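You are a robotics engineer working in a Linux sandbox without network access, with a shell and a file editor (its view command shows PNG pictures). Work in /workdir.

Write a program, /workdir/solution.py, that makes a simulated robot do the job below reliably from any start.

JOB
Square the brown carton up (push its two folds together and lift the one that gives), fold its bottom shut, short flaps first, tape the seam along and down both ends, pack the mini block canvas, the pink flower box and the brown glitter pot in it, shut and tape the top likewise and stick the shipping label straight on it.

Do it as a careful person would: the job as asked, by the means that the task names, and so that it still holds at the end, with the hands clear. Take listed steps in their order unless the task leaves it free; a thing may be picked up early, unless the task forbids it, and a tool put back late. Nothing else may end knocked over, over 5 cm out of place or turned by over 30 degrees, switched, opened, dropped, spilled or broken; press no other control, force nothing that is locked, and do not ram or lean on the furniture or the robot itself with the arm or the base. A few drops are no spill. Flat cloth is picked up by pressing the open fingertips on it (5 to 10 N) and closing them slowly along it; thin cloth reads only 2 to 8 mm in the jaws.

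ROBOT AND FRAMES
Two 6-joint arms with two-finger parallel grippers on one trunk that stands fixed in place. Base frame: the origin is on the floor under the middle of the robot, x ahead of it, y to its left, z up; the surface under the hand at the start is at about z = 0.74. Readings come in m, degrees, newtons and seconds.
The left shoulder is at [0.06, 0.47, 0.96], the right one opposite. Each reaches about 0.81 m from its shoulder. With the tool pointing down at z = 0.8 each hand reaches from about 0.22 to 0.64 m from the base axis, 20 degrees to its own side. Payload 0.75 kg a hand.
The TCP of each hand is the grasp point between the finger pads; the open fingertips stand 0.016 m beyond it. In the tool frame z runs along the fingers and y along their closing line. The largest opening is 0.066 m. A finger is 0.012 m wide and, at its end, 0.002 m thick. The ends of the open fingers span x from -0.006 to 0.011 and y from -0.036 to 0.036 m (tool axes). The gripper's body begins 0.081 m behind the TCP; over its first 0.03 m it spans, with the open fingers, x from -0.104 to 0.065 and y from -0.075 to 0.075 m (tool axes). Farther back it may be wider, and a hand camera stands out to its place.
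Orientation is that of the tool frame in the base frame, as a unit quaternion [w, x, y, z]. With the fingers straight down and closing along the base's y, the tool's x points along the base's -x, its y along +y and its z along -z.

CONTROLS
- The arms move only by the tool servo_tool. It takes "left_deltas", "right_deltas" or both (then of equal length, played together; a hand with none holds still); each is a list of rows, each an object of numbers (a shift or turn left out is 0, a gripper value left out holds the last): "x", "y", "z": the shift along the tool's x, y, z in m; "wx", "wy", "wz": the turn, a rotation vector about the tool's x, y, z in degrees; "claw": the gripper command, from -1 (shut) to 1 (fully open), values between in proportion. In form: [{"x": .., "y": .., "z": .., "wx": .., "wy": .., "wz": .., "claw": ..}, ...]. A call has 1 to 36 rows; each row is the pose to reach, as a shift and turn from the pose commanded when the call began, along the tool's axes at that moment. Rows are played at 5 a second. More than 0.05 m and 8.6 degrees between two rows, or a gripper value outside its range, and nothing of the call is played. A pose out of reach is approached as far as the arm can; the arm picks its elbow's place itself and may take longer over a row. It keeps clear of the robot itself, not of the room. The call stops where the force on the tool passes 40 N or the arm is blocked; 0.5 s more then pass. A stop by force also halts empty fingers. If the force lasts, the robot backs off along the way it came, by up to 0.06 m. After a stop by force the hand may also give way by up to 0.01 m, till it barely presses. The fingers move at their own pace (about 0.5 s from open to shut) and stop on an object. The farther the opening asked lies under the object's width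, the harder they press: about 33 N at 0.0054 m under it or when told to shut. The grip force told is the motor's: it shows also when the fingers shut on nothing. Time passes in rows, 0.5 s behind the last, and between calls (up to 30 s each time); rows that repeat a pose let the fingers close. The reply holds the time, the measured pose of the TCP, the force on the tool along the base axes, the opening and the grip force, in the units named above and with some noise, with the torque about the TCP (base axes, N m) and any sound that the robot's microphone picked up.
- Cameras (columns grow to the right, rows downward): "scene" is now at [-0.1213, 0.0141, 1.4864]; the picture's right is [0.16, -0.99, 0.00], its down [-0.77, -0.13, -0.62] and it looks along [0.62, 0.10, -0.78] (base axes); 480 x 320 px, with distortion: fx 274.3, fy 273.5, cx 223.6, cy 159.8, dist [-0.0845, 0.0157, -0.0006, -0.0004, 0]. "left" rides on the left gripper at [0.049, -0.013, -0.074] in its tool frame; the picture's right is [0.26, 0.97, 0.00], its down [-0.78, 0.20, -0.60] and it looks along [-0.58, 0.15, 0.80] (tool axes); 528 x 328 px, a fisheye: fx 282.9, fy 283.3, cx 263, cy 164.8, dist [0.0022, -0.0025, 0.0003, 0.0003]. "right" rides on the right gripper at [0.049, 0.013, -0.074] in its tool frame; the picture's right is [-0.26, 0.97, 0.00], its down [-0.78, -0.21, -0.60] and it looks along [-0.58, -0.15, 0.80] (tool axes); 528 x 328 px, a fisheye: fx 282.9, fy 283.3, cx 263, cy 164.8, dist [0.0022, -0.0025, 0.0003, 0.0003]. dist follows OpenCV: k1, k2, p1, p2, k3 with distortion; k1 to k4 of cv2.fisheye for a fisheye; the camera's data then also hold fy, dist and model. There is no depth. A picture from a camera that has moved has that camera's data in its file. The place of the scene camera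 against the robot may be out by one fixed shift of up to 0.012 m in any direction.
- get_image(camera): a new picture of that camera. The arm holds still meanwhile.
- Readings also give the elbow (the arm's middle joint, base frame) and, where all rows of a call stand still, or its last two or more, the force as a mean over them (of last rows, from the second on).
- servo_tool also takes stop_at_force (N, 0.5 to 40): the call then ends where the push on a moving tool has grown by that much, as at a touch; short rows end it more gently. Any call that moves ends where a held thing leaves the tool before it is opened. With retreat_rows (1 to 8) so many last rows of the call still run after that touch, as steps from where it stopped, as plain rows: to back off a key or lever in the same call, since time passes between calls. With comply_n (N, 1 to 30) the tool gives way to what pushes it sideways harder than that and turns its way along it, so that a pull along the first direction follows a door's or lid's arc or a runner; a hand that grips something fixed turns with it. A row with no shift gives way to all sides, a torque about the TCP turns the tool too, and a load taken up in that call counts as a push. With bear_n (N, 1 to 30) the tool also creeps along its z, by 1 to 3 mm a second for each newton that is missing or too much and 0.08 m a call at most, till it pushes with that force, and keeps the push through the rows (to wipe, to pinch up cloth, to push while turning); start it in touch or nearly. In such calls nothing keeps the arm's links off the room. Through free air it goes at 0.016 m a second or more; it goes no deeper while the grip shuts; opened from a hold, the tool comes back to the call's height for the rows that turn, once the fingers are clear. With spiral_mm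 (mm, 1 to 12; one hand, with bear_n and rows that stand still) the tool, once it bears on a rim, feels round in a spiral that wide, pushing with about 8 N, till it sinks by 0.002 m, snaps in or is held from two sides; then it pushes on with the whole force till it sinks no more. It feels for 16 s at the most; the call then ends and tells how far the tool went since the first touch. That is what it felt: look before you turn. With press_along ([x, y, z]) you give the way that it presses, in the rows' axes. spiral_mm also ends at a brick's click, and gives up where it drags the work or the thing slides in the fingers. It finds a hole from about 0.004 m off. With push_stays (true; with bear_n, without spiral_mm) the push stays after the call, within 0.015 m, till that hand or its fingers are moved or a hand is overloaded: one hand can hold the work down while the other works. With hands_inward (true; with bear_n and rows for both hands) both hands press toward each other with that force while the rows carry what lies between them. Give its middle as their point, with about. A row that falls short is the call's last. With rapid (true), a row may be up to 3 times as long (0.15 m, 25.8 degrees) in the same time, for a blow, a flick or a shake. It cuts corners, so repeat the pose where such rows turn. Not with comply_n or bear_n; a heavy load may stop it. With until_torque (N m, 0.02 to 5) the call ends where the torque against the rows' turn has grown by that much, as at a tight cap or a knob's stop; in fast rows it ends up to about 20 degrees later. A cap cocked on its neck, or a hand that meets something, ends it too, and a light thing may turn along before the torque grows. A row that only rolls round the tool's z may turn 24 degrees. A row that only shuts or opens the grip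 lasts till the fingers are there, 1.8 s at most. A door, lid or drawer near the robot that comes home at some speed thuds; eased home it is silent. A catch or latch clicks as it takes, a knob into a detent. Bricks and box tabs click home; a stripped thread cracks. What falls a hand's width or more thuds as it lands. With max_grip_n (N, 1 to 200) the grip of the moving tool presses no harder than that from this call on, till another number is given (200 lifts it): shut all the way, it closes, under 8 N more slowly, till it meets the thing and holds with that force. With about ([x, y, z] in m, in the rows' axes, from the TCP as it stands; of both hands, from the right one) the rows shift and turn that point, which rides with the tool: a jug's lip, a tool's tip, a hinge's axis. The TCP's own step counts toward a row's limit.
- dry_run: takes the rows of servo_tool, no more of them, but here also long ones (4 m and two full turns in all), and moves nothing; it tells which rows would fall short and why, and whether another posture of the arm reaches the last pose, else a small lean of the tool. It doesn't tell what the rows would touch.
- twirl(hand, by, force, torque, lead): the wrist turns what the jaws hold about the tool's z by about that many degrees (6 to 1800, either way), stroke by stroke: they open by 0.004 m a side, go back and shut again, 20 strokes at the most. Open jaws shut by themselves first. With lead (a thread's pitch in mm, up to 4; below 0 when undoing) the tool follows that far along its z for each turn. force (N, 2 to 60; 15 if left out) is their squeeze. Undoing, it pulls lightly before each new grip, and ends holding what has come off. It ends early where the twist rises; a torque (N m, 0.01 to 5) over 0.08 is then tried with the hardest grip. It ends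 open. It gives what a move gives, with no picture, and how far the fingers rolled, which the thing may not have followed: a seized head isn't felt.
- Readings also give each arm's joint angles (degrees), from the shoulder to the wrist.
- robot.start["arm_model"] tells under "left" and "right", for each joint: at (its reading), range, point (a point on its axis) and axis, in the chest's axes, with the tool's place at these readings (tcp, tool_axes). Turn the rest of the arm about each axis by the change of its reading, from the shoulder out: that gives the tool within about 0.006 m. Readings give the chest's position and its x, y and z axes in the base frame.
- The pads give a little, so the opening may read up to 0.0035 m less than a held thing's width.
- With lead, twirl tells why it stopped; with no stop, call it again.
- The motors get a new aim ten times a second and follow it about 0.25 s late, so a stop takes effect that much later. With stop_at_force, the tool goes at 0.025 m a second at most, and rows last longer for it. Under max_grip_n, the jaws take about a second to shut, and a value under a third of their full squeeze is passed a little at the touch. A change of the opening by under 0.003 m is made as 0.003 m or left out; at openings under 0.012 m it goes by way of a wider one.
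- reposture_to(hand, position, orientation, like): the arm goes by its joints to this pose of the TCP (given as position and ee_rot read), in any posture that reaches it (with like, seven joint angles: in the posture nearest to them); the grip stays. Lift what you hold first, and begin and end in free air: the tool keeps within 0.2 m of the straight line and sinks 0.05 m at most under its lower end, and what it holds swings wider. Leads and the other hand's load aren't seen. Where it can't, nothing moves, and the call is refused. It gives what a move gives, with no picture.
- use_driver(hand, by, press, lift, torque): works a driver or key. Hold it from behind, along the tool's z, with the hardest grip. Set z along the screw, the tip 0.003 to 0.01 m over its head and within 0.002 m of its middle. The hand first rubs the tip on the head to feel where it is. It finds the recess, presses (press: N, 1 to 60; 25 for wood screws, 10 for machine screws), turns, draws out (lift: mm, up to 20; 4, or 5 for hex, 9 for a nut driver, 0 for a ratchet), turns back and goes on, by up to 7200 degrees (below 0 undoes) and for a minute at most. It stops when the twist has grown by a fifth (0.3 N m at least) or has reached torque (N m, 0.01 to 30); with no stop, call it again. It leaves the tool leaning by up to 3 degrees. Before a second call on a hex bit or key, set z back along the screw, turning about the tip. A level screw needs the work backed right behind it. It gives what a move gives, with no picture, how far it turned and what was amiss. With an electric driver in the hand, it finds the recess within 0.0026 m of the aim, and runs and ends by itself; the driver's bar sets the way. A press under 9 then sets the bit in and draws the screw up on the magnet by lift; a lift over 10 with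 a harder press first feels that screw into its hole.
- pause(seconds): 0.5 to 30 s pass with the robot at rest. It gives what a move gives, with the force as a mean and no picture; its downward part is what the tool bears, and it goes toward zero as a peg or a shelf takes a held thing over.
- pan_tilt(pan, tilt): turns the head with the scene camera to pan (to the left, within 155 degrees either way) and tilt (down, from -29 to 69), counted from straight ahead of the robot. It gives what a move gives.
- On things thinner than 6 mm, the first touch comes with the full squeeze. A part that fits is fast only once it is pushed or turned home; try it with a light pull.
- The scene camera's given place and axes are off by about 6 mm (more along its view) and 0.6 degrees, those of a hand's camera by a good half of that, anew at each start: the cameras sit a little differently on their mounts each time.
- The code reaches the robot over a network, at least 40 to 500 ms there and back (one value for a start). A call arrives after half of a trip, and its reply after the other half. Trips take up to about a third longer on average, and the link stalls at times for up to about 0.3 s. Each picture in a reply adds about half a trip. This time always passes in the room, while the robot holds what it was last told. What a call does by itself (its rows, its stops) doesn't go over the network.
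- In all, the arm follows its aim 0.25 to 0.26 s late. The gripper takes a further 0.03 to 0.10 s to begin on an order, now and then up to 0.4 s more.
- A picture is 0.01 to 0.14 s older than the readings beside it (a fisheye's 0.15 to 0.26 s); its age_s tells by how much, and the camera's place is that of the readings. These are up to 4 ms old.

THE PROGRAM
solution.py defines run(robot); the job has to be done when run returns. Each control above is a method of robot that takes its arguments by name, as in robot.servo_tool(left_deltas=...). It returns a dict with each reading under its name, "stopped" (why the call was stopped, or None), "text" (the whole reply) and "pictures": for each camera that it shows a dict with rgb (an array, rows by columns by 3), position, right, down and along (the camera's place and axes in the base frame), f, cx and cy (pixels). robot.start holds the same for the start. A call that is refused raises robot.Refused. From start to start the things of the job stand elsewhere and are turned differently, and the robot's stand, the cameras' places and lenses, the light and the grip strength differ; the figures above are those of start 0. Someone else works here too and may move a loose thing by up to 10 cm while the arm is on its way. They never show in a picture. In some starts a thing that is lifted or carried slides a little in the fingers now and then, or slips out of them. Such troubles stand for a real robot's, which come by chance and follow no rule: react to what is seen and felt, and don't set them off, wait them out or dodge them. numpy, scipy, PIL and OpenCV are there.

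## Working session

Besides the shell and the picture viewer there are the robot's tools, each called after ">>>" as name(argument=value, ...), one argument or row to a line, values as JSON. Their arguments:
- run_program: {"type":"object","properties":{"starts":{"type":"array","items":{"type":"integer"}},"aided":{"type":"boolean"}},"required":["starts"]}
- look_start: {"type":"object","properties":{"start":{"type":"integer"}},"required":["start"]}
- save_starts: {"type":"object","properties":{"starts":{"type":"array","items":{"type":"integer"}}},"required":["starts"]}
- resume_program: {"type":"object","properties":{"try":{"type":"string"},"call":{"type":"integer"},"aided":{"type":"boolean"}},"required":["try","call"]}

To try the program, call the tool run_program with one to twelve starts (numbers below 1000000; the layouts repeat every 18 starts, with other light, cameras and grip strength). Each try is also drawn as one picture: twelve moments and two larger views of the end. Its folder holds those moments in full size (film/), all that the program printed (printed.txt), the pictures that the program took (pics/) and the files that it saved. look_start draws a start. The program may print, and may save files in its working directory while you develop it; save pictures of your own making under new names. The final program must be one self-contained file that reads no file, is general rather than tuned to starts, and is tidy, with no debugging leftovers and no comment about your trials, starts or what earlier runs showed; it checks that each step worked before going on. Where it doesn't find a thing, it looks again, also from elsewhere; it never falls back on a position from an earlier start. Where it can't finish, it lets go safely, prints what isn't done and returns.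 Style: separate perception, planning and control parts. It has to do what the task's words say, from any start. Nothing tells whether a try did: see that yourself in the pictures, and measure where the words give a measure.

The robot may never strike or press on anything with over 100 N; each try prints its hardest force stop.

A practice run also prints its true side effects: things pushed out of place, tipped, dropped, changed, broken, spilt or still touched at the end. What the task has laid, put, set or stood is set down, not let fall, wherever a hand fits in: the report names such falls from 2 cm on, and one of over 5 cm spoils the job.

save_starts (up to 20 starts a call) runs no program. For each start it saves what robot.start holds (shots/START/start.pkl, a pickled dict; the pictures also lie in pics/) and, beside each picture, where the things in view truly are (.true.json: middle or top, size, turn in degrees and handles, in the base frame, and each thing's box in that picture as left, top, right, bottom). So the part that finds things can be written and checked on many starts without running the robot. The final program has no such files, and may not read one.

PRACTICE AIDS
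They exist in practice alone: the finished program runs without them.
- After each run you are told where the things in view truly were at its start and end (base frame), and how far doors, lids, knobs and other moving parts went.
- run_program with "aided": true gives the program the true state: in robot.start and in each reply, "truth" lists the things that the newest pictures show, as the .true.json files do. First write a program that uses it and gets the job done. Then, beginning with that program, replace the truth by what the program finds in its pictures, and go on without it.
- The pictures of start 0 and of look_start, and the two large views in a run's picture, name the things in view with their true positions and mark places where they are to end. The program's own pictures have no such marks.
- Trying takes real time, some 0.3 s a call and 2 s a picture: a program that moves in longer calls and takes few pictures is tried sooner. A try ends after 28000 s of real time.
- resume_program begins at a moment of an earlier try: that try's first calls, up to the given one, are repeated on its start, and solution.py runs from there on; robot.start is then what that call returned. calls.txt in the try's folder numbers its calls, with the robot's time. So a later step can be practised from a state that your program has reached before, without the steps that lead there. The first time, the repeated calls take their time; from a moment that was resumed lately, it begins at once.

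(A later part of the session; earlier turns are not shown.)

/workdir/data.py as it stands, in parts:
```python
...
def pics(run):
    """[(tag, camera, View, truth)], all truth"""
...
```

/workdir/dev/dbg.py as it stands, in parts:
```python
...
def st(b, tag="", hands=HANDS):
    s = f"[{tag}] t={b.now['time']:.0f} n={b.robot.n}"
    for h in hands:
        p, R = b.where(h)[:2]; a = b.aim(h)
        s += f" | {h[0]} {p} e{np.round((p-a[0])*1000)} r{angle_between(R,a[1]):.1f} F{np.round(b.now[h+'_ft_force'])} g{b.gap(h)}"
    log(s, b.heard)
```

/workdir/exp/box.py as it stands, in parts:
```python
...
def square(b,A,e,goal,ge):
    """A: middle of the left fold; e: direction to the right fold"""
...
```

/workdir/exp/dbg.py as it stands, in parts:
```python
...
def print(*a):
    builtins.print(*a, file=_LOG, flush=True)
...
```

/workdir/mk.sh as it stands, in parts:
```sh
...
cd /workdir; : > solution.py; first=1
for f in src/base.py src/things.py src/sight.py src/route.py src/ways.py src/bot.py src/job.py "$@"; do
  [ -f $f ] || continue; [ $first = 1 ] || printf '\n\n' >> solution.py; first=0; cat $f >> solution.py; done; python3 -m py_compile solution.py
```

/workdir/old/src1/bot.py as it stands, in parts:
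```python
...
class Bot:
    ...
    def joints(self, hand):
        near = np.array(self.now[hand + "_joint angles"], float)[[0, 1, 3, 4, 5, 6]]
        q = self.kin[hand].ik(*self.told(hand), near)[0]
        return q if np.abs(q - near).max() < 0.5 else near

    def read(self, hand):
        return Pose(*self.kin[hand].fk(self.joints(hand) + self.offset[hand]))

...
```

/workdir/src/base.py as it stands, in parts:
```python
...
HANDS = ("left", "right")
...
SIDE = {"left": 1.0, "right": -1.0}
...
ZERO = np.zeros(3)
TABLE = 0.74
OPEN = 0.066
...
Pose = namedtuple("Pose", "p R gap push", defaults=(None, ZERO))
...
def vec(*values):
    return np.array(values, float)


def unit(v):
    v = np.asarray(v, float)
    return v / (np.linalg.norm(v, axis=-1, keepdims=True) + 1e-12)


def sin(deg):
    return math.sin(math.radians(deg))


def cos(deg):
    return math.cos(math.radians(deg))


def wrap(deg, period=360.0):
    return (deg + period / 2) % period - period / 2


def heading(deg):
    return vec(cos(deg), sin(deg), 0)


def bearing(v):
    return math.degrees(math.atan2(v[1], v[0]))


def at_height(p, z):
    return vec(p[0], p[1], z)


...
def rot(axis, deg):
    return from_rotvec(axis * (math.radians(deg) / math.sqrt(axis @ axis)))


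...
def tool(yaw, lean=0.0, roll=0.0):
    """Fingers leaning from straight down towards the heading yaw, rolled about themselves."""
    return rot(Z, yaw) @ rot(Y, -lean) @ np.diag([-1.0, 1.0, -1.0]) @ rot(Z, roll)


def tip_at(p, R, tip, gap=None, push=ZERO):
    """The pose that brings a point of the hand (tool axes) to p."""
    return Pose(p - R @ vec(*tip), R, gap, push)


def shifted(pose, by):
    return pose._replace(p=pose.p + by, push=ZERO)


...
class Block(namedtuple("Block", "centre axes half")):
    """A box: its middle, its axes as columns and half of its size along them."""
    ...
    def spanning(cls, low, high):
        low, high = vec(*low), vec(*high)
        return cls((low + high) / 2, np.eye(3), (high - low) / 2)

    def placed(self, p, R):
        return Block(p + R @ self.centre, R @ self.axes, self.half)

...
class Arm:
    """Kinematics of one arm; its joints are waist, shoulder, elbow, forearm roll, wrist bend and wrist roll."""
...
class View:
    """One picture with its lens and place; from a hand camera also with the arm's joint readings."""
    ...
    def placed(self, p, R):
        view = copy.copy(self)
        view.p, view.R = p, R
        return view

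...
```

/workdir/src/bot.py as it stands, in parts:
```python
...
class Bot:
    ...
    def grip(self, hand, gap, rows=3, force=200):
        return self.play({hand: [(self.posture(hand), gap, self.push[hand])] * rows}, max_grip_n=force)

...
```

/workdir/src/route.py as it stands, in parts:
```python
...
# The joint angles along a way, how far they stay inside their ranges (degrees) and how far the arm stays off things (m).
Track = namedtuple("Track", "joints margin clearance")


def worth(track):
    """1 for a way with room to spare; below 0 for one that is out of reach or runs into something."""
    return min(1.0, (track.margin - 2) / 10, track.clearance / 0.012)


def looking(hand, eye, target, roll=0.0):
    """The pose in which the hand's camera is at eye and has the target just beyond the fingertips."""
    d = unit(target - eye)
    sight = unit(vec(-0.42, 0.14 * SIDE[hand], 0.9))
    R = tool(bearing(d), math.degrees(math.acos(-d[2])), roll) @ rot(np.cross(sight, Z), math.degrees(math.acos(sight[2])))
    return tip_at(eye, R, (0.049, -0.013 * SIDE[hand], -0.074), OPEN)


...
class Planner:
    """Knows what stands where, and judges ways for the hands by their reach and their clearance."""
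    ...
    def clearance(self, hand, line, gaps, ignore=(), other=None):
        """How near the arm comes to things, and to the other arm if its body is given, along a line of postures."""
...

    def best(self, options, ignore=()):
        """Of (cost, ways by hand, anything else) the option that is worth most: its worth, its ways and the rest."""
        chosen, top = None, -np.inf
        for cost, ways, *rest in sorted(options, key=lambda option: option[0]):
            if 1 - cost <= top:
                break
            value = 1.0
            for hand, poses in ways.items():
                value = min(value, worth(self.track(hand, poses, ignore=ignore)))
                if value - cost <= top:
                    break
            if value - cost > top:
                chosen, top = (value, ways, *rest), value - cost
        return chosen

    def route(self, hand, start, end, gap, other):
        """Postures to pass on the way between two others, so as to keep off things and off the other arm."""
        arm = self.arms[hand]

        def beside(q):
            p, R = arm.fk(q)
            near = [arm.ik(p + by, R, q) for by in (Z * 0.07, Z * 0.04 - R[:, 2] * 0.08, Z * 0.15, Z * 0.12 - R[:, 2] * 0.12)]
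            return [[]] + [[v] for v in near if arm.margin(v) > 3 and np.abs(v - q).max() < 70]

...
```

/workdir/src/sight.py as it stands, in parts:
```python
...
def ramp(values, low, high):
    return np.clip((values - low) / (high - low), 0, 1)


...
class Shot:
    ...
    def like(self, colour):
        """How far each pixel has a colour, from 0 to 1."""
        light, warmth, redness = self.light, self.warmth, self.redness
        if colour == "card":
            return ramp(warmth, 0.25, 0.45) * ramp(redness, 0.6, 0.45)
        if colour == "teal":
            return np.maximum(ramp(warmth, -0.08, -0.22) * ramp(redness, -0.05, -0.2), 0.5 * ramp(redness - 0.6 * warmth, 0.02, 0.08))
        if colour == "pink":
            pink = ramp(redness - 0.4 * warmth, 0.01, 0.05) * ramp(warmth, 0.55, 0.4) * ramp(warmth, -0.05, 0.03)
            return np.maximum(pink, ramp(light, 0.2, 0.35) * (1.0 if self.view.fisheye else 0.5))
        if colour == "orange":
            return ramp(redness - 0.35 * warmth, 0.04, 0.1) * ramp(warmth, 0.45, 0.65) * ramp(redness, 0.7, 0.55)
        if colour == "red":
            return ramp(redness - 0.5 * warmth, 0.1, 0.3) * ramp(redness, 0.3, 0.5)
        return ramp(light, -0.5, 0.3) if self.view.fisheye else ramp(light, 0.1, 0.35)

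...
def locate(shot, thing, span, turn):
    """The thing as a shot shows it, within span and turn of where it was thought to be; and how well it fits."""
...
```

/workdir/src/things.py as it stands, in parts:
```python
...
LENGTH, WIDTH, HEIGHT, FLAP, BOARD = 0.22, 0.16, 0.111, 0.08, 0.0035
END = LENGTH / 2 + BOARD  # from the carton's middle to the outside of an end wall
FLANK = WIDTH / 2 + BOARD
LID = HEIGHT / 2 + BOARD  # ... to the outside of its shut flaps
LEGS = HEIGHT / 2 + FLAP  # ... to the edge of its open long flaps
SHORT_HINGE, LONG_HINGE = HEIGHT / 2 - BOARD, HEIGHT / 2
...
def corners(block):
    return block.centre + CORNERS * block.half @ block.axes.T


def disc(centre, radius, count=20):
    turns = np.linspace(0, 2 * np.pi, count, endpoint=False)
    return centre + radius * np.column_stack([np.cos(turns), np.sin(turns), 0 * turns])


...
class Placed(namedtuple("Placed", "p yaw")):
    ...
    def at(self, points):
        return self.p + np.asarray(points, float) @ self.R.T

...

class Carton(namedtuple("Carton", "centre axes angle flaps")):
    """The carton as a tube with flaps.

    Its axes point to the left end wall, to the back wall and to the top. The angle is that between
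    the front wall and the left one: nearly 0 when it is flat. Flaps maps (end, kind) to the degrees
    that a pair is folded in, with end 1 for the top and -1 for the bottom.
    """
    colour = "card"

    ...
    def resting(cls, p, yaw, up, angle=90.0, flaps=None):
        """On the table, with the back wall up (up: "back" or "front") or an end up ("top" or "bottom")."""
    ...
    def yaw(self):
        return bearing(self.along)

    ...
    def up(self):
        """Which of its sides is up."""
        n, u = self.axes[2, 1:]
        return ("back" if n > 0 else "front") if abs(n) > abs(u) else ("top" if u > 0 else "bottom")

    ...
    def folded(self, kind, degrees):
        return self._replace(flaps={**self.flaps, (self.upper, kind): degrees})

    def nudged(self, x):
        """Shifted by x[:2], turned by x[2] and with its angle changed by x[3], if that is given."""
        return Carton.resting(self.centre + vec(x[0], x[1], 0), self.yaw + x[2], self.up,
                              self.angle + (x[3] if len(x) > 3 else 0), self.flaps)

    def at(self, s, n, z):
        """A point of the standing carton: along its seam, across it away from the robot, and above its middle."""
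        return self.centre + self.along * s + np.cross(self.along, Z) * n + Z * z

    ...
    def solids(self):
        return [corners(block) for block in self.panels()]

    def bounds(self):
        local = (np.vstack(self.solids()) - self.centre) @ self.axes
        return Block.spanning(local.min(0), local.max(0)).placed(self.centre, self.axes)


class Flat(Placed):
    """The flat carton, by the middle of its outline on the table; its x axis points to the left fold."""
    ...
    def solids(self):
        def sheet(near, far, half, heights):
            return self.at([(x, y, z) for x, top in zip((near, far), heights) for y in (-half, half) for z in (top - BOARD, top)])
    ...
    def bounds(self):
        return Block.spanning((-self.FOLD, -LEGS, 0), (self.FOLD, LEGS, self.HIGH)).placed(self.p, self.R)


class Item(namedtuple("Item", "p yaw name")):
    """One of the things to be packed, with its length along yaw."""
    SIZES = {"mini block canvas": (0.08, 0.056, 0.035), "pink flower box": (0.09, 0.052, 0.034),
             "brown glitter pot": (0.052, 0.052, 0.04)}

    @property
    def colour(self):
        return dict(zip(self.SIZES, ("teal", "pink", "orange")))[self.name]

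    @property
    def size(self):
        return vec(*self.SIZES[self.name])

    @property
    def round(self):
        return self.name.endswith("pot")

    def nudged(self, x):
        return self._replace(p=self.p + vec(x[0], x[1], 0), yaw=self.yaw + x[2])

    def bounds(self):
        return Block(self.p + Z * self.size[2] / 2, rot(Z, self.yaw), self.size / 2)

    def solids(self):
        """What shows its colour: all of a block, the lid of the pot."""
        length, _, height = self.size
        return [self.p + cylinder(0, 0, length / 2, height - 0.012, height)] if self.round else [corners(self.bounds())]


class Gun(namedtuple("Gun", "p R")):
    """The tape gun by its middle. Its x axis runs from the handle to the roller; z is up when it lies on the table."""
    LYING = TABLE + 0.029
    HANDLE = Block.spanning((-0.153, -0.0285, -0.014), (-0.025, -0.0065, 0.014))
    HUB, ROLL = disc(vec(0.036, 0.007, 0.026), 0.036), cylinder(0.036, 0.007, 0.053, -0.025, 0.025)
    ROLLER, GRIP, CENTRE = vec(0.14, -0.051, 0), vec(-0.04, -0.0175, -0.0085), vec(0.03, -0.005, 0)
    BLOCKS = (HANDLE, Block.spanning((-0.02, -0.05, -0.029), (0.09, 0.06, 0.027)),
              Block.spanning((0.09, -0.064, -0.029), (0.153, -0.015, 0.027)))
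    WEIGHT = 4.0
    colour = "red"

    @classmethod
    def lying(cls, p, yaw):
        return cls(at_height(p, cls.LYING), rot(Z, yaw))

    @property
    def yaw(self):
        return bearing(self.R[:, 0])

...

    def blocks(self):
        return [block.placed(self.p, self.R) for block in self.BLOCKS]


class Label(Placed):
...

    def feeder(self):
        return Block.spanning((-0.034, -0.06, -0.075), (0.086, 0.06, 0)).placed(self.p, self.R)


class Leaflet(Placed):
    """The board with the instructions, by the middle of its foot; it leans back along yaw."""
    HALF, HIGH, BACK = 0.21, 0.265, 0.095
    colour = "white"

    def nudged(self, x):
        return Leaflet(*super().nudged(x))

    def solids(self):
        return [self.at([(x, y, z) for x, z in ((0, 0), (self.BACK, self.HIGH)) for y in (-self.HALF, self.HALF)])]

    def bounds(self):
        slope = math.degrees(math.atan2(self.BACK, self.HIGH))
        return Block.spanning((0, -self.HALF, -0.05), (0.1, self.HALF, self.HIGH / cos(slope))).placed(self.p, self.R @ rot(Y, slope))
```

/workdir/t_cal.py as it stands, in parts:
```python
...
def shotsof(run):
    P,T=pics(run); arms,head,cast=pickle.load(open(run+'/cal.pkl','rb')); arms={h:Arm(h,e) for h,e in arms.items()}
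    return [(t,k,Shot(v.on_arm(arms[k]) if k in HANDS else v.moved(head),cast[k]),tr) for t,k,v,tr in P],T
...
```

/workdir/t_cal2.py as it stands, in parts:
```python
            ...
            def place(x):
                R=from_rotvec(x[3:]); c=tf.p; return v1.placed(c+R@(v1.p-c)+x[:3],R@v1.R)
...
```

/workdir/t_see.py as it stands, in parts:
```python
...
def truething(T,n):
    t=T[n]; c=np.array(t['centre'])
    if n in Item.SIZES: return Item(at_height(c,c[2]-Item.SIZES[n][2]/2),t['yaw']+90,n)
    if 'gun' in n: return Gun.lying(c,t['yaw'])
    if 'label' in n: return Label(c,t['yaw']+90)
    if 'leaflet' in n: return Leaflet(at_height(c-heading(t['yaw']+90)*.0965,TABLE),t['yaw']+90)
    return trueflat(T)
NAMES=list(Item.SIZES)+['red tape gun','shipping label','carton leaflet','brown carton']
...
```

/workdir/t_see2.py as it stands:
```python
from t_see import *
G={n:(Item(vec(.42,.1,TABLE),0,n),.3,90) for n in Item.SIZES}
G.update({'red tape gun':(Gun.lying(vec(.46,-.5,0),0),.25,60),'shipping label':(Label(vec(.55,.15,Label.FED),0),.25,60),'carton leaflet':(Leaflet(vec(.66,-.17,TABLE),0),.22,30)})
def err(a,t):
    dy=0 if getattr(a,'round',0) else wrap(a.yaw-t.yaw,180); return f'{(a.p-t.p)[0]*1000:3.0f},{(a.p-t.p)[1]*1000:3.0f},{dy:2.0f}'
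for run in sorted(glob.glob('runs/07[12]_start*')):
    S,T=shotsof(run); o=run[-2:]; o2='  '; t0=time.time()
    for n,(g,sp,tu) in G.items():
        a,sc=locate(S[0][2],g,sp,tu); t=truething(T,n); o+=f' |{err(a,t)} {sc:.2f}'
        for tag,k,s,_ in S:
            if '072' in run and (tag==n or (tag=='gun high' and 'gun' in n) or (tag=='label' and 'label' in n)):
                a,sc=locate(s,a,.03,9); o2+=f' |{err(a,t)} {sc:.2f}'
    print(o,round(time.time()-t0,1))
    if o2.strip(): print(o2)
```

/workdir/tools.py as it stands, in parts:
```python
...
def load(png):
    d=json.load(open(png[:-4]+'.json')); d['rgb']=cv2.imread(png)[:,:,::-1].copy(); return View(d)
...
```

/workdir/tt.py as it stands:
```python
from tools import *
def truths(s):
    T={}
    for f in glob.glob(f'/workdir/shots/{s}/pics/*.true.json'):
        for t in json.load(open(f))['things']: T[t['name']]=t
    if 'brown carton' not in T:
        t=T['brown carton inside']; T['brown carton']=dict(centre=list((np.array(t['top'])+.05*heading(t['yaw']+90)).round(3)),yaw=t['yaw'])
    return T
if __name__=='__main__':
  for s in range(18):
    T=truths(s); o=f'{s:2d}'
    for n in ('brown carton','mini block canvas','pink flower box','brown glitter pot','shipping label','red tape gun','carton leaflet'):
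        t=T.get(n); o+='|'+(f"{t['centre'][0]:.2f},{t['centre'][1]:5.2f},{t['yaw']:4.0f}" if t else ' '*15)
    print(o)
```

```bash
cd /workdir
python3 - <<'E'
s=open('src/things.py').read()
s=s.replace('(0.08, 0.056, 0.035), "pink flower box": (0.09, 0.052, 0.034)','(0.0795, 0.0555, 0.0255), "pink flower box": (0.0895, 0.052, 0.0335)').replace('(0.052, 0.052, 0.04)}','(0.0515, 0.0515, 0.04)}').replace('height - 0.012','height - 0.0135')
s=s.replace('Block.spanning((-0.153, -0.0285, -0.014), (-0.025, -0.0065, 0.014))','Block.spanning((-0.151, -0.029, -0.0145), (-0.023, -0.0078, 0.0135))')
s=s.replace('disc(vec(0.036, 0.007, 0.026), 0.036)','disc(vec(0.0365, 0.008, 0.0245), 0.038)').replace('vec(-0.04, -0.0175, -0.0085)','vec(-0.04, -0.0184, -0.0085)')
s=s.replace('''        return [self.at([(x, y, z) for x, z in ((0, 0), (self.BACK, self.HIGH)) for y in (-self.HALF, self.HALF)])]''','''        """Its lower part, which has the table behind it."""
        return [self.at([(x, y, z) for x, z in ((0, 0), (self.BACK / 6, self.HIGH / 6)) for y in (-self.HALF, self.HALF)])]''')
open('src/things.py','w').write(s)
s=open('src/route.py').read()
a=s.index('    def best(self'); b=s.index('    def route(self')
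s=s[:a]+'''    def worth(self, plan, ignore=(), floor=-np.inf):
        """1 for a plan with room to spare; below 0 for one that is out of reach or runs into something."""
        value = 1.0
        for hand, poses in joined(plan).items():
            track = self.track(hand, poses, ignore=ignore)
            value = min(value, (track.margin - 2) / 10, track.clearance / 0.012)
            if value <= floor:
                break
        return value

    def best(self, options, make, ignore=()):
        """Of the options (cost, arguments for make), the one whose plan is worth most: its worth and its arguments."""
        chosen, top = None, -np.inf
        for cost, *arguments in sorted(options, key=lambda option: option[0]):
            if 1 - cost <= top + 0.05:
                break
            value = self.worth(make(*arguments), ignore, top + cost)
            if value - cost > top:
                chosen, top = (value, arguments), value - cost
        return chosen

'''+s[b:]
a=s.index('def worth(track)'); b=s.index('def looking(')
s=s[:a]+'''# A plan is a list of legs: for each hand that moves its poses, which the hands pass in step; and how fast.
Leg = namedtuple("Leg", "ways pace")


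def leg(left=None, right=None, **pace):
    return Leg({hand: way if isinstance(way, list) else [way] for hand, way in zip(HANDS, (left, right)) if way}, pace)


def both(way_of, **pace):
    return leg(way_of("left"), way_of("right"), **pace)


def joined(plan):
    ways = {hand: [pose for part in plan for pose in part.ways.get(hand, [])] for hand in HANDS}
    return {hand: poses for hand, poses in ways.items() if poses}


'''+s[b:]
s=s.replace("(m).\nTrack = namedtuple(\"Track\", \"joints margin clearance\")\n\n\n# A plan","(m).\nTrack = namedtuple(\"Track\", \"joints margin clearance\")\n\n# A plan")
open('src/route.py','w').write(s)
E
cat > src/ways.py <<'E'
# ======================================================================================
# Planning: the ways of the hands for each step
# ======================================================================================

OPEN_TIP, SHUT_TIP = (0.002, 0, 0.016), (0.002, 0, 0.014)


def dragging(flat, by, lean):
    """The right hand presses on the flat carton and slides it along the table."""
    def pose(shift, z, force=0.0):
        return tip_at(flat.p + shift + Z * (Flat.HIGH + z), tool(10, lean), OPEN_TIP, OPEN, force * (0.3 * unit(by) - Z))

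    return [leg(right=pose(ZERO, 0.06)), leg(right=[pose(ZERO, 0.005), pose(ZERO, -0.004, 5)], step=0.012),
            leg(right=pose(by, -0.004, 5), step=0.01, hold=1), leg(right=[pose(by, 0.01), pose(by, 0.1)], step=0.02)]


FOLD_GAPS = {"left": 0.005, "right": 0.0155}


def at_fold(hand, fold, yaw, inward, z, lean=30):
    """The hand's front fingertip that far from the left fold and at that height; its rear one is lower."""
    side, gap = SIDE[hand], FOLD_GAPS[hand]
    R = rot(Z, yaw - 90) @ rot(X, -side * lean) @ tool(0)
    return tip_at(at_height(fold - heading(yaw) * inward, TABLE + z), R, (0.002, -side * (gap / 2 + 0.002), 0.014), gap)


def squaring(flat, spot, goal, yaw, lifts=(0.0, 0.0)):
    """The hands squeeze the folds at spot along them, raise the right one and bend it on to beyond square.

    Meanwhile they bring the middle of the left fold to goal and turn the carton to yaw.
    """
    start, end = flat.at((Flat.FOLD, spot, 0)), goal + heading(yaw + 90) * spot
    span = 2 * Flat.FOLD

    def left(inward, z, t=0.0, lean=30):
        return at_fold("left", start + (end - start) * t, flat.yaw + (yaw - flat.yaw) * t, inward, z + lifts[0], lean)

    def right(inward, z, t=0.0, lean=30):
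        return at_fold("right", start + (end - start) * t, flat.yaw + (yaw - flat.yaw) * t, inward, z + lifts[1], lean)

    def raised(angle, press, t=1.0, radial=False):
        p = vec(LENGTH + WIDTH * cos(angle), WIDTH * sin(angle))
        p -= unit(p - (LENGTH * radial, 0)) * press
        return right(p[0], BOARD + p[1], t, np.interp(angle, (100, 140), (30, 10)))

    def opening(angles):
        ts = ramp(np.array(angles), 30, 80)
        return leg([left(0.004, np.interp(a, (20, 30, 80, 95), (0.010, 0.019, 0.019, 0.014)), t, np.interp(a, (55, 85), (30, 42)))
                    for a, t in zip(angles, ts)], [raised(a, 0.012, t) for a, t in zip(angles, ts)], step=0.012, hold=2)

    clear = left(0.004, 0.014, 1, 42)
    return [leg(left(-0.012, 0.06), right(span + 0.012, 0.06)),
            leg(left(-0.009, 0.0065), right(span + 0.009, 0.0095), step=0.012, hold=2),
            leg(left(0.008, 0.0065), right(0.355, 0.0105), step=0.004, hold=2),
            leg([left(0.008, 0.0065)] * 2, [right(0.352, 0.025), right(0.35, 0.045)], step=0.005),
            opening(range(20, 31, 5)), opening(range(35, 96, 5)),
            leg(right=raised(100, 0.01, radial=True), step=0.008),
            leg(left=[shifted(clear, (heading(yaw) + Z) * 0.04), shifted(clear, heading(yaw) * 0.15 + Z * 0.2)]),
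            leg(right=[raised(a, 0.008, radial=True) for a in range(100, 141, 4)], step=0.012, hold=3),
            leg(right=[raised(a, -0.003, radial=True) for a in range(140, 99, -4)] + [raised(90, -0.03, radial=True)], step=0.012),
            leg(right=right(LENGTH + 0.07, WIDTH + 0.06, 1))]


NEXT_UP = {"back": "bottom", "bottom": "front", "front": "top", "top": "back"}


def hugging(carton, goal, grip, pitches):
    """The hands take the carton by its end walls, lift it, and set it down as goal, which may be a quarter turn on.

    grip tells how far beyond and above the carton's middle they hold it in the end.
    """
    roll = 0 if goal.up == carton.up else 90
    turn = wrap(goal.yaw - carton.yaw)
    outline = np.vstack(carton.solids()) - carton.centre

    def pose(hand, t, lift, off, force=0.0):
        R = rot(Z, turn * t) @ rot(carton.along, roll * t)
        along = R @ carton.along
        centre = at_height(carton.centre + (goal.centre - carton.centre) * t, TABLE + lift - (outline @ R[2]).min())
        back = rot(along, -roll * (1 - t))
        out, down, pitch = along * SIDE[hand], back @ -Z, pitches[hand]
        z, x = down * sin(pitch) - out * cos(pitch), down * cos(pitch) + out * sin(pitch)
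        p = centre + back @ (np.cross(along, Z) * grip[0] + Z * grip[1]) + out * (END + off)
        return tip_at(p, np.column_stack([x, np.cross(z, x), z]), OPEN_TIP, OPEN, -out * force)

    held = (-0.004, 7)
    return [both(lambda hand: pose(hand, 0, 0.03, 0.04)), both(lambda hand: pose(hand, 0, 0, 0.02), hold=1),
            both(lambda hand: [pose(hand, 0, 0, 0), pose(hand, 0, 0, *held)], step=0.006, hold=2),
            both(lambda hand: pose(hand, 0, 0.02, *held), step=0.01),
            both(lambda hand: [pose(hand, t, 0.02, *held) for t in np.linspace(0, 1, 10)], step=0.02, turn=5, hold=1),
            both(lambda hand: pose(hand, 1, 0, *held), step=0.006, hold=2),
            both(lambda hand: [pose(hand, 1, 0, 0), pose(hand, 1, 0, 0.02)], step=0.008),
            both(lambda hand: pose(hand, 1, 0.02, 0.035))]


def on_flap(out, hinge, angle, radius, off):
    """A point outside a flap that is folded in by angle, and the flap's outward normal."""
    normal = out * cos(angle) + Z * sin(angle)
    return hinge + (Z * cos(angle) - out * sin(angle)) * radius + normal * off, normal


def open_tip(angle):
    return np.interp(angle, (20, 70), (-0.003, 0.0065)), 0, 0.016


def folding_short(carton):
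    """The hands push both short flaps in at once, so that the carton stays where it is."""
    def pose(hand, angle, off=0.002, torque=0.0):
        out, radius = carton.along * SIDE[hand], np.interp(angle, (70, 120), (0.062, 0.04))
        p, normal = on_flap(out, carton.at(SIDE[hand] * (END - BOARD / 2), 0, SHORT_HINGE), angle, radius, off)
        R = tool(bearing(-out), np.interp(angle, (90, 135), (45, 30)))
        return tip_at(p, R, open_tip(angle), OPEN, -normal * torque / radius * min(1, angle / 20))

    return [both(lambda hand: pose(hand, 0, 0.035)),
            both(lambda hand: [pose(hand, a, torque=0.28) for a in range(0, 126, 5)], step=0.01, hold=2),
            both(lambda hand: [pose(hand, a) for a in range(125, 49, -15)], step=0.015),
            both(lambda hand: shifted(pose(hand, 50), carton.along * SIDE[hand] * 0.07 + Z * 0.07))]


def creasing(carton, side):
    """The right hand pinches a short flap against its wall, after which it stays below the long flaps."""
    def pose(gap, z):
        s = END - BOARD / 2 + np.interp(gap, (0.04, OPEN), (0.004, 0.013)) - gap / 2
        return tip_at(carton.at(side * s, 0.01, SHORT_HINGE + z), tool(carton.yaw - 90, 8), (0.002, 0, 0.015), gap)

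    return [leg(right=pose(OPEN, 0.12)), leg(right=pose(OPEN, 0.03)), leg(right=pose(OPEN, -0.03), step=0.01, hold=1),
            leg(right=[pose(gap, -0.03) for gap in np.linspace(0.06, 0.011, 8)], hold=15),
            leg(right=[pose(gap, -0.025) for gap in np.linspace(0.016, OPEN, 6)] + [pose(OPEN, 0.03), pose(OPEN, 0.12)], step=0.02)]


def folding_long(carton):
    """The left hand pushes the far long flap in and the right hand the near one."""
    away = np.cross(carton.along, Z)

    def pose(hand, angle, off=0.002, force=0.0):
        p, normal = on_flap(away * SIDE[hand], carton.at(0.03, SIDE[hand] * (FLANK - BOARD / 2), LONG_HINGE), angle, 0.062, off)
        push = -normal * force * min(1, angle / 20)
        if hand == "right":
            return tip_at(p, tool(carton.yaw - 90, 45), open_tip(angle), OPEN, push)
        return tip_at(p, tool(carton.yaw + 170, 62), SHUT_TIP, 0.0, push)

    return [leg(shifted(pose("left", 0, 0.035), carton.along * 0.09 + Z * 0.04), shifted(pose("right", 0, 0.04), Z * 0.06)),
            both(lambda hand: pose(hand, 0, 0.025)),
            both(lambda hand: [pose(hand, a, force=5) for a in range(0, 86, 5)], step=0.008, hold=2),
            both(lambda hand: [pose(hand, a) for a in range(80, 29, -10)], step=0.012),
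            leg(shifted(pose("left", 30), away * 0.02 + carton.along * 0.05 + Z * 0.08),
                shifted(pose("right", 30), -away * 0.05 - carton.along * 0.1 + Z * 0.08))]


def holding_shut(carton, z, force=0.0):
    """The left hand's open fingers astride the seam."""
    return tip_at(carton.at(0.07, 0, LID + z), tool(carton.yaw + 180, 55), (0.0065, 0, 0.016), OPEN, -Z * force)


def holding_corner(carton, z, force=0.0):
    """The left hand's shut fingers on the far left corner, where the gun can pass them."""
    return tip_at(carton.at(0.065, 0.062, LID + z), tool(carton.yaw + 145, 60), (0.0065, 0, 0.014), 0.0, -Z * force)
E
cat > t_plan.py <<'E'
from t_see import *
def world(s):
    T=truths(s); 
    for r in glob.glob(f'runs/07[12]_start{s}'): T={**pics(r)[1],**T}
    T.setdefault('red tape gun',dict(centre=[T['brown carton']['centre'][0]+.04,T['brown carton']['centre'][1]-.41,.769],yaw=10))
    T.setdefault('carton leaflet',dict(centre=[.72,-.18,0],yaw=-90))
    W={n:truething(T,n) for n in NAMES}
    for n in Item.SIZES: W[n]=W[n]._replace(p=at_height(W[n].p,TABLE))
    pl=Planner({h:Arm(h) for h in HANDS})
    for n,t in W.items(): pl.things[n]=t.blocks() if 'gun' in n else [t.feeder()] if 'label' in n else [t.bounds()]
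    return W,pl
from tt import truths
def why(pl,plan,ignore):
    o=''
    for h,P in joined(plan).items():
        t=pl.track(h,P); c={n:pl.clearance(h,t.joints[::2],.02,[m for m in pl.things if m!=n]) for n in pl.things if n not in ignore}; n=min(c,key=c.get)
        o+=f' {h[0]} m{t.margin:3.0f} c{c[n]*1000:3.0f} {n[-6:]:6s}'
    return o
if __name__=='__main__':
  for s in range(18):
    W,pl=world(s); f=W['brown carton']; t0=time.time(); ig=('table','brown carton')
    v,a=pl.best([(abs(sp)*2,f,sp,vec(.40,-.06,0),90) for sp in(0,-.02,.02,-.035,.035)],squaring,ig)
    print(s,f.p[:2].round(2),round(f.yaw),round(v,1),a[1],why(pl,squaring(*a),ig),round(time.time()-t0,1))
E
python3 t_see2.py | cut -c93- | paste - - - - -; python3 t_plan.py
```

```text
,-65,-21 0.38 0.2	,-77,-25 0.37 0.1	,-71,-8 0.37 0.1	,-89,-28 0.36 0.1	,  4, 0 0.33 0.1
,-54,-22 0.39 0.1	,-24, 5 0.34 0.1	, -4,-1 0.39 0.1	, -6,-0 0.37 0.1	,-119,34 0.33 0.2
	,-95,-27 0.37 0.2		,  1, 0 0.38 0.2	
0 [ 0.43 -0.2 ] 94 0.1 0  l m 16 c  2 canvas r m 36 c  2 pe gun 0.2
1 [ 0.41 -0.2 ] 86 -0.3 0.035  l m 20 c  4 er pot r m 40 c  1 pe gun 0.2
2 [ 0.44 -0.15] 89 0.2 0  l m 16 c 18 canvas r m 37 c  2 pe gun 0.2
3 [ 0.38 -0.22] 90 0.3 0.035  l m 20 c  5 canvas r m 40 c 11 pe gun 0.2
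4 [ 0.48 -0.27] 90 -0.3 0.035  l m -1 c-19 er pot r m 34 c 11 pe gun 0.2
5 [ 0.39 -0.21] 84 0.1 0  l m 16 c 11 canvas r m 40 c  2 pe gun 0.2
6 [ 0.38 -0.08] 90 1.0 0  l m 16 c 14 canvas r m 40 c 22 pe gun 0.1
7 [ 0.43 -0.2 ] 83 0.1 -0.02  l m  7 c  7 er pot r m 40 c  1 pe gun 0.2
8 [ 0.44 -0.2 ] 124 0.0 0  l m 16 c  1 canvas r m 10 c -1 pe gun 0.2
9 [ 0.44 -0.17] 90 0.8 0.035  l m 20 c 14 canvas r m 40 c 11 pe gun 0.2
10 [ 0.44 -0.17] 90 0.4 0.035  l m 20 c 13 er pot r m 40 c 20 pe gun 0.2
11 [ 0.38 -0.22] 90 -1.1 0  l m 16 c-13 er pot r m 41 c-10 pe gun 0.2
12 [ 0.53 -0.28] 79 -9.6 0.035  l m-94 c-13 canvas r m 36 c  6 pe gun 0.2
13 [ 0.38 -0.22] 90 0.3 0.035  l m 20 c  4 er pot r m 40 c 20 pe gun 0.2
14 [ 0.42 -0.18] 71 0.3 0.02  l m  8 c  6 er pot r m 33 c 34 pe gun 0.2
15 [ 0.45 -0.19] 106 -0.9 -0.035  l m 12 c-10 er pot r m 20 c -5 pe gun 0.2
16 [ 0.38 -0.26] 101 -1.7 0.035  l m 20 c  1 canvas r m 39 c-14 pe gun 0.2
17 [ 0.44 -0.17] 90 1.0 0.035  l m 20 c 14 er pot r m 40 c 20 pe gun 0.2
```

```bash
cd /workdir; cat exp/e32.py | head -9; python3 - <<'E'
from t_see import *
arms,head,cast=pickle.load(open('runs/072_start9/cal.pkl','rb'))
ims=[]
for r in ('061','068'):
    out=[];now={}
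    for n,k,o in rec(f'runs/{r}_start9'):
        if n=='get_image' and 'pictures' in o:
            c=k['camera']; out.append((c,o['pictures'][c]['rgb']))
    print(r,''.join(c[0] for c,_ in out))
    R=[i for c,i in out if c=='right']; ims+=R[1::2][:4]
    S=[i for c,i in out if c=='scene']; ims+=[cv2.resize(i[40:200,110:370],None,fx=2,fy=2) for i in S[-7::2]]
sheet(ims,4,.75)
E
```

```text
def run(robot):
    b=mkbot(robot); robot=b.robot
    b.expect=(vec(.404,-.194,.797),np.column_stack([heading(113),np.cross(Z,heading(113)),Z]))
    b.items={'mini block canvas':(vec(.35,.1,.757),3),'pink flower box':(vec(.408,.21,.757),-69),'brown glitter pot':(vec(.517,.065,.76),0)}
    park(b,'left','right')
    for name,tilt,base in (('mini block canvas',24,.752),('pink flower box',-14,.752),('brown glitter pot',-5,.786)):
        relay(b,name,vec(.335,.015,0),15)
        stow(b,name,tilt,base); park(b,'right')
    truebox(b)
061 ssssssssssssssssssssssrrsrrssrssssssssssrss
068 rrsssrrssrsrrs
```

View /workdir/v/a.png

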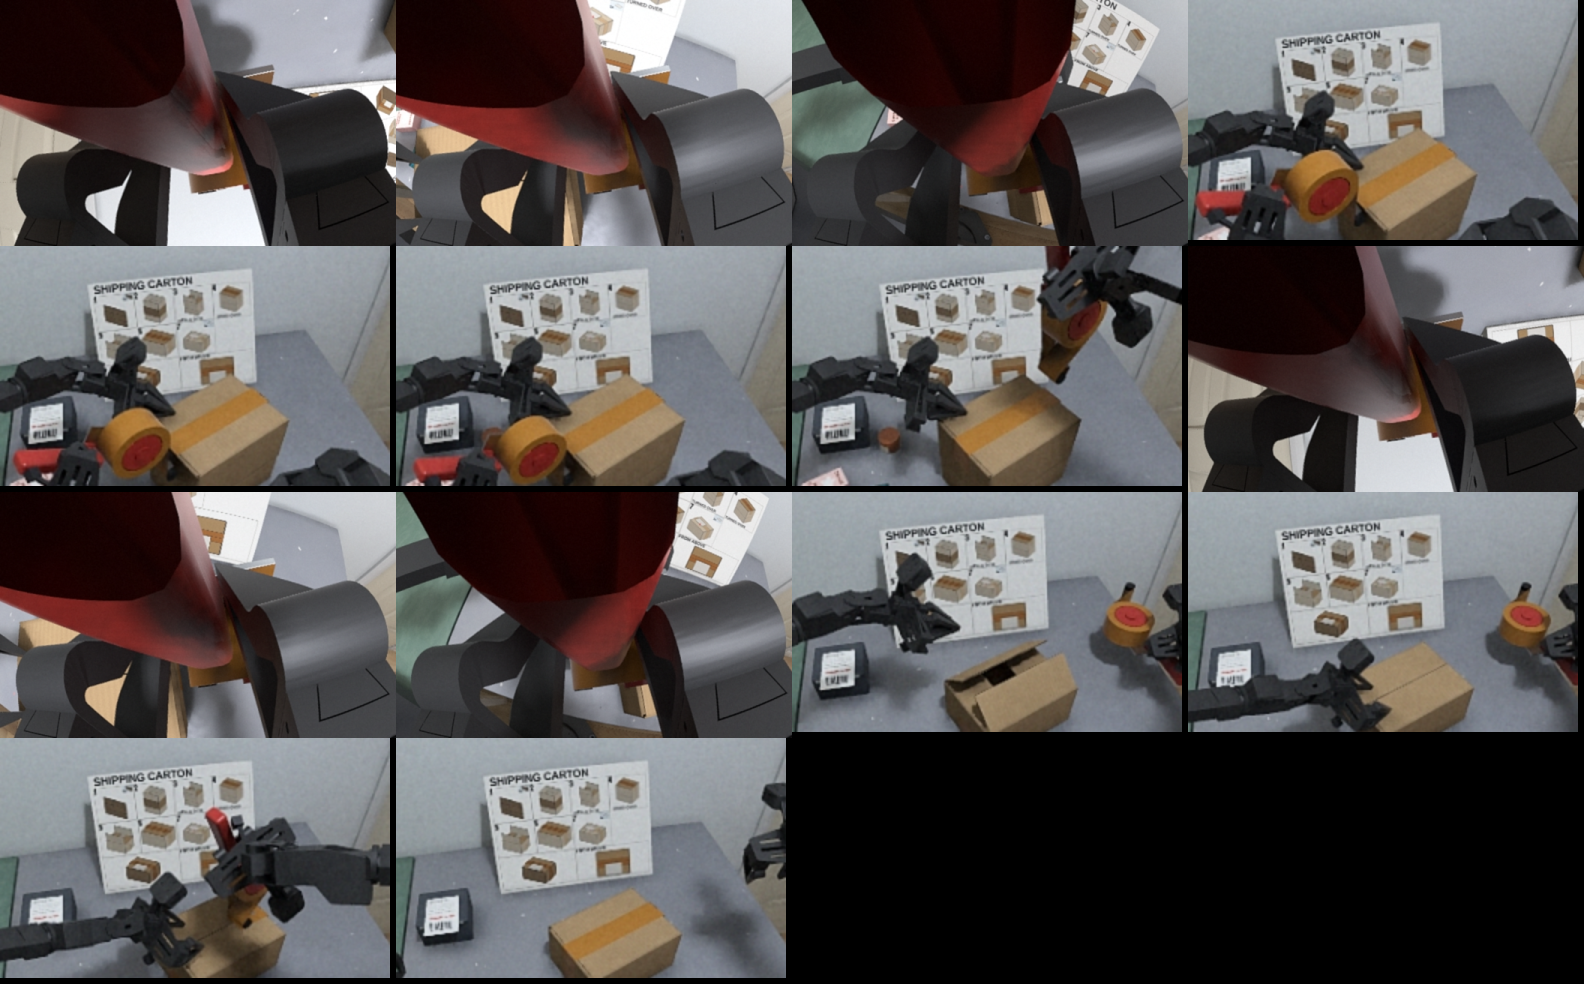

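```bash
cd /workdir; python3 - <<'E'
s=open('src/things.py').read()
s=s.replace('''        """Its lower part, which has the table behind it."""
        return [self.at([(x, y, z) for x, z in ((0, 0), (self.BACK / 6, self.HIGH / 6)) for y in (-self.HALF, self.HALF)])]''','''        return [self.at([(x, y, z) for x, z in ((0, 0), (self.BACK, self.HIGH)) for y in (-self.HALF, self.HALF)])]''')
s=s.replace('''0.21, 0.265, 0.095
    colour = "white"''','''0.21, 0.265, 0.095
    colour = "board"''')
s=s.replace('''    def bounds(self):
        local = (np.vstack(self.solids()) - self.centre) @ self.axes
        return Block.spanning(local.min(0), local.max(0)).placed(self.centre, self.axes)''','''    def blocks(self):
        local = (np.vstack(self.solids()) - self.p) @ self.axes
        return [Block.spanning(local.min(0), local.max(0)).placed(self.p, self.axes)]''')
s=s.replace('"centre axes angle flaps"','"p axes angle flaps"').replace('self.centre','self.p')
s=s.replace('''    def bounds(self):
        return Block.spanning((-self.FOLD, -LEGS, 0), (self.FOLD, LEGS, self.HIGH)).placed(self.p, self.R)''','''    def blocks(self):
        return [Block.spanning((-self.FOLD, -LEGS, 0), (self.FOLD, LEGS, self.HIGH)).placed(self.p, self.R)]''')
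s=s.replace('''    def bounds(self):
        return Block(self.p + Z * self.size[2] / 2, rot(Z, self.yaw), self.size / 2)''','''    def blocks(self):
        return [Block(self.p + Z * self.size[2] / 2, rot(Z, self.yaw), self.size / 2)]''').replace('corners(self.bounds())','corners(self.blocks()[0])')
s=s.replace('''    def feeder(self):
        return Block.spanning((-0.034, -0.06, -0.075), (0.086, 0.06, 0)).placed(self.p, self.R)''','''    def blocks(self):
        """Its feeder."""
        return [Block.spanning((-0.034, -0.06, -0.075), (0.086, 0.06, 0)).placed(self.p, self.R)]''')
s=s.replace('''    def bounds(self):
        slope = math.degrees(math.atan2(self.BACK, self.HIGH))
        return Block.spanning((0, -self.HALF, -0.05), (0.1, self.HALF, self.HIGH / cos(slope))).placed(self.p, self.R @ rot(Y, slope))''','''    def blocks(self):
        slope = math.degrees(math.atan2(self.BACK, self.HIGH))
        board = Block.spanning((0, -self.HALF, 0), (0.1, self.HALF, self.HIGH / cos(slope)))
        return [board.placed(self.p, self.R @ rot(Y, slope))]''')
s=s.replace('''    BLOCKS = (HANDLE, Block.spanning((-0.02, -0.05, -0.029), (0.09, 0.06, 0.027)),
              Block.spanning((0.09, -0.064, -0.029), (0.153, -0.015, 0.027)))''','''    BLOCKS = (HANDLE, Block.spanning((-0.017, -0.025, -0.029), (0.089, 0.039, 0.026)),
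              Block.spanning((0.004, -0.046, -0.029), (0.068, 0.06, 0.026)),
              Block.spanning((0.07, -0.064, -0.029), (0.153, -0.015, 0.026)))''')
open('src/things.py','w').write(s)
s=open('src/sight.py').read()
s=s.replace('''        return ramp(light, -0.5, 0.3) if''','''        if colour == "board":
            return cv2.morphologyEx(ramp(light, 0.15, 0.3), cv2.MORPH_CLOSE, np.ones((21, 21), np.uint8))
        return ramp(light, -0.5, 0.3) if''')
open('src/sight.py','w').write(s)
s=open('src/ways.py').read().replace('carton.centre','carton.p').replace('goal.centre','goal.p')
open('src/ways.py','w').write(s)
E
sed -i "s/pl.things\[n\]=t.blocks() if.*/pl.things[n]=t.blocks()/" t_plan.py
cat >> src/ways.py <<'E'


def grasp_of(item, turn, lean, tilt=0.0):
    """The fingers astride an item, leaning along it."""
    yaw = item.yaw + turn
    return Pose(item.p + Z * max(0.0265, item.size[2] - 0.004), rot(heading(yaw), tilt) @ tool(yaw, lean), OPEN)


def before(grasp, back=0.1):
    """Where the hand's camera has a clear view of what the hand is about to take."""
    return shifted(grasp, grasp.R @ vec(0.025, 0, -back))


def picking(hand, item, *how):
    grasp = grasp_of(item, *how)
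    return [leg(**{hand: before(grasp)}), leg(**{hand: shifted(grasp, Z * 0.035)}, hold=1), leg(**{hand: grasp}, step=0.01, hold=1)]


def carrying(hand, item, goal, *how):
    """From the grasp of an item to where it stands as goal."""
    start, end = (grasp_of(place, *how)._replace(gap=None) for place in (item, goal))
    return [leg(**{hand: shifted(start, Z * 0.048)}, step=0.015), leg(**{hand: shifted(end, Z * 0.048)}),
            leg(**{hand: [shifted(end, Z * 0.012), end]}, step=0.012, hold=2)]


STOWING_LEAN = 12
# Each item's tilt across the carton, which sets it beside the middle with the hand in the middle; and the height of its bed.
BEDS = {"mini block canvas": (24, 0.012), "pink flower box": (-14, 0.012), "brown glitter pot": (-5, 0.046)}


def stowing(carton, item):
    """The right hand lowers an item between the standing flaps."""
    tilt, bed = BEDS[item.name]
    R = rot(carton.along, tilt) @ tool(carton.yaw, STOWING_LEAN)
    rise = (grasp_of(item, 0, 0).p - item.p)[2] * cos(tilt) + item.size[1] / 2 * sin(abs(tilt))
    p = carton.at(-0.004, 0.0875 * R[:, 2] @ np.cross(carton.along, Z), bed + rise - LID)
    above = Pose(at_height(p, carton.p[2] + LEGS + 0.06), R)
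    return [leg(right=above, hold=2), leg(right=Pose(p + Z * 0.07, R), step=0.015),
            leg(right=Pose(p + Z * 0.015, R), step=0.01), leg(right=Pose(p, R), step=0.005, hold=2),
            leg(right=above, step=0.015)]


GUN_LEAN = 35
HELD_GUN = Gun(-tool(0, GUN_LEAN).T @ Gun.GRIP, tool(0, GUN_LEAN).T)  # in the tool's frame


def holding_gun(held, gun):
    """The pose of the hand that has the gun so in its fingers, for the gun to be in that place."""
    R = gun.R @ held.R.T
    return Pose(gun.p - R @ held.p, R)


def taking_gun(gun):
    grasp = holding_gun(HELD_GUN, gun)._replace(gap=0.053)
    return [leg(right=before(grasp, 0.12)._replace(gap=OPEN)), leg(right=shifted(grasp, Z * 0.045), hold=1),
            leg(right=grasp, step=0.012, hold=2)]


def rolling(carton, held, s, z, tilt, along=0.0, up=0.0):
    """The gun's roller at s along the seam and z above the lid, its handle raised by tilt, pushing along and up."""
    R = np.column_stack([-carton.along, np.cross(carton.along, np.cross(Z, carton.along)), np.cross(Z, carton.along)]) @ rot(Z, -tilt)
    pose = holding_gun(held, Gun(carton.at(s, 0, LID + z) - R @ Gun.ROLLER, R))
    return pose._replace(push=carton.along * along + Z * up)


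ROLLED = END + 0.012  # where the roller is when it touches an end wall
TAPE_WAY = {  # arguments for rolling
    "come": [(-0.16, 0.03, 74), (-0.15, -0.05, 76)],
    "touch": [(-ROLLED, -0.05, 76), (-ROLLED, -0.05, 76, 6)],
    "climb": [(-ROLLED, -0.02, 76, 6, 2), (-ROLLED, -0.005, 74, 5, 3), (-ROLLED, 0.022, 72, 0, 3), (-0.108, 0.022, 68, 1),
              (-0.106, 0.012, 68, 1, -7), (-0.05, 0.012, 68, 2, -7)],
    "cross": [(0.02, 0.012, 60, 2, -7), (0.085, 0.012, 50, 2, -6)],
    "round": [(0.108, 0.012, 45, 2, -5), (0.112, 0.013, 45, 2, -1), (0.138, 0.01, 40, 1), (0.135, -0.008, 30)],
    "descend": [(ROLLED, -0.055, 28)],
    "leave": [(0.15, -0.05, 45), (0.17, 0.04, 70), (0.05, 0.1, 70), (-0.12, 0.06, 65)]}


def taping(carton, held):
    return [leg(right=[rolling(carton, held, *place) for place in way]) for way in TAPE_WAY.values()]
E
python3 t_see2.py | cut -c86- | grep . | paste - - - -
cat > t_plan2.py <<'E'
from t_plan import *
W,pl=world(9); C='brown carton'
for n in Item.SIZES: del pl.things[n]
for x,y,yaw in ((.39,-.19,113),(.39,-.17,113),(.41,-.17,113),(.40,-.2,116),(.38,-.19,108)):
    print(x,y,yaw)
    lying=Carton.resting(vec(.40,-.17,0),90,'back'); st=Carton.resting(vec(x,y,0),yaw,'bottom'); sh=st.folded('short',92).folded('long',90)
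    mid=Carton.resting(vec(.39,-.18,0),98,'front',90,sh.flaps); up=Carton.resting(st.p,yaw,'top',90,sh.flaps); top=up.folded('short',92).folded('long',90)
    P={'left':6,'right':12}
    for n,p in dict(t1=hugging(lying,st,(.035,0),P),A=hugging(sh,mid,(0,.038),P),B=hugging(mid,up,(.03,.04),P),mv=hugging(up,up,(0,.04),P),sh=folding_short(st),sh2=folding_short(up),cr=creasing(st,1),lg=folding_long(st),lg2=folding_long(up),hold=[leg([holding_shut(st,.1),holding_shut(st,0),holding_corner(st,0),holding_corner(up,0)])],tp=taping(st,HELD_GUN),tp2=taping(up,HELD_GUN),stow=stowing(up,W['mini block canvas'])).items():
        print('  ',n,why(pl,p,(C,)).replace('  ',' '),end=';')
    print()
E
python3 t_plan2.py
```

```text
78 |  5,  1,-0 0.64 0.2	84 | 11,  2,-0 0.61 0.2	83 |  9, -8,-1 0.64 0.2	81 |  5, -6,-1 0.62 0.2
82 |  1,  5, 1 0.66 0.2	80 | 12,  3, 1 0.60 0.2	84 |  5,  6, 1 0.64 0.2	82 |  5, -2,-1 0.59 0.2
83 | -0, -5, 0 0.61 0.2	81 |  8,  6, 0 0.63 0.2	77	83 |  3, -7, 0 0.60 0.2
80	82 |  6,  1, 0 0.62 0.2	81	
0.39 -0.19 113
   t1  l m 19 c 44 table r m 1 c 44 table ;   A  l m 24 c 11 atform r m 2 c 17 pe gun;   B  l m 22 c -2 atform r m 3 c 23 pe gun;   mv  l m 23 c 23 atform r m 20 c 16 pe gun;   sh  l m 26 c155 atform r m 27 c167 table ;   sh2  l m 21 c 91 table r m 36 c 91 table ;   cr  r m 36 c157 table ;   lg  l m 25 c168 atform r m 39 c147 atform;   lg2  l m 20 c108 table r m 34 c 81 atform;   hold  l m 13 c131 table ;   tp  r m 12 c108 atform;   tp2  r m 14 c 31 atform;   stow  r m 23 c 43 table ;
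0.39 -0.17 113
   t1  l m 19 c 44 table r m 3 c 44 table ;   A  l m 24 c 11 atform r m 4 c 35 pe gun;   B  l m 22 c -2 atform r m 5 c 33 atform;   mv  l m 24 c 23 atform r m 20 c 33 pe gun;   sh  l m 31 c155 atform r m 28 c167 table ;   sh2  l m 25 c 91 table r m 38 c 91 table ;   cr  r m 34 c157 table ;   lg  l m 29 c168 atform r m 39 c147 atform;   lg2  l m 23 c108 table r m 37 c 81 atform;   hold  l m 17 c116 label;   tp  r m 4 c108 atform;   tp2  r m 8 c 31 atform;   stow  r m 22 c 43 table ;
0.41 -0.17 113
   t1  l m 19 c 44 table r m 1 c 44 table ;   A  l m 24 c 13 atform r m 3 c 31 pe gun;   B  l m 22 c -2 atform r m 3 c 33 atform;   mv  l m 23 c 41 atform r m 18 c 31 pe gun;   sh  l m 28 c167 atform r m 26 c167 table ;   sh2  l m 23 c 91 table r m 36 c 91 table ;   cr  r m 32 c157 table ;   lg  l m 25 c181 atform r m 39 c155 atform;   lg2  l m 20 c108 table r m 36 c 96 atform;   hold  l m 13 c111 label;   tp  r m 1 c110 atform;   tp2  r m 8 c 38 atform;   stow  r m 20 c 43 table ;
0.4 -0.2 116
   t1  l m 19 c 44 table r m -3 c 44 table ;   A  l m 23 c 11 atform r m -1 c 7 pe gun;   B  l m 21 c -2 atform r m -1 c 15 pe gun;   mv  l m 21 c 22 atform r m 17 c 8 pe gun;   sh  l m 22 c156 atform r m 22 c167 table ;   sh2  l m 18 c 91 table r m 32 c 91 table ;   cr  r m 37 c157 table ;   lg  l m 24 c171 atform r m 38 c151 atform;   lg2  l m 18 c108 table r m 31 c 88 atform;   hold  l m 13 c131 table ;   tp  r m 6 c108 atform;   tp2  r m 11 c 31 atform;   stow  r m 21 c 43 table ;
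0.38 -0.19 108
   t1  l m 19 c 44 table r m 6 c 44 table ;   A  l m 24 c 12 atform r m 5 c 38 pe gun;   B  l m 22 c -2 atform r m 8 c 20 pe gun;   mv  l m 23 c 31 atform r m 25 c 19 pe gun;   sh  l m 27 c157 atform r m 31 c167 table ;   sh2  l m 22 c 91 table r m 40 c 91 table ;   cr  r m 35 c157 table ;   lg  l m 21 c167 atform r m 40 c144 atform;   lg2  l m 17 c108 table r m 35 c 75 atform;   hold  l m 10 c131 table ;   tp  r m-11 c109 atform;   tp2  r m 6 c 35 atform;   stow  r m 26 c 43 table ;
```

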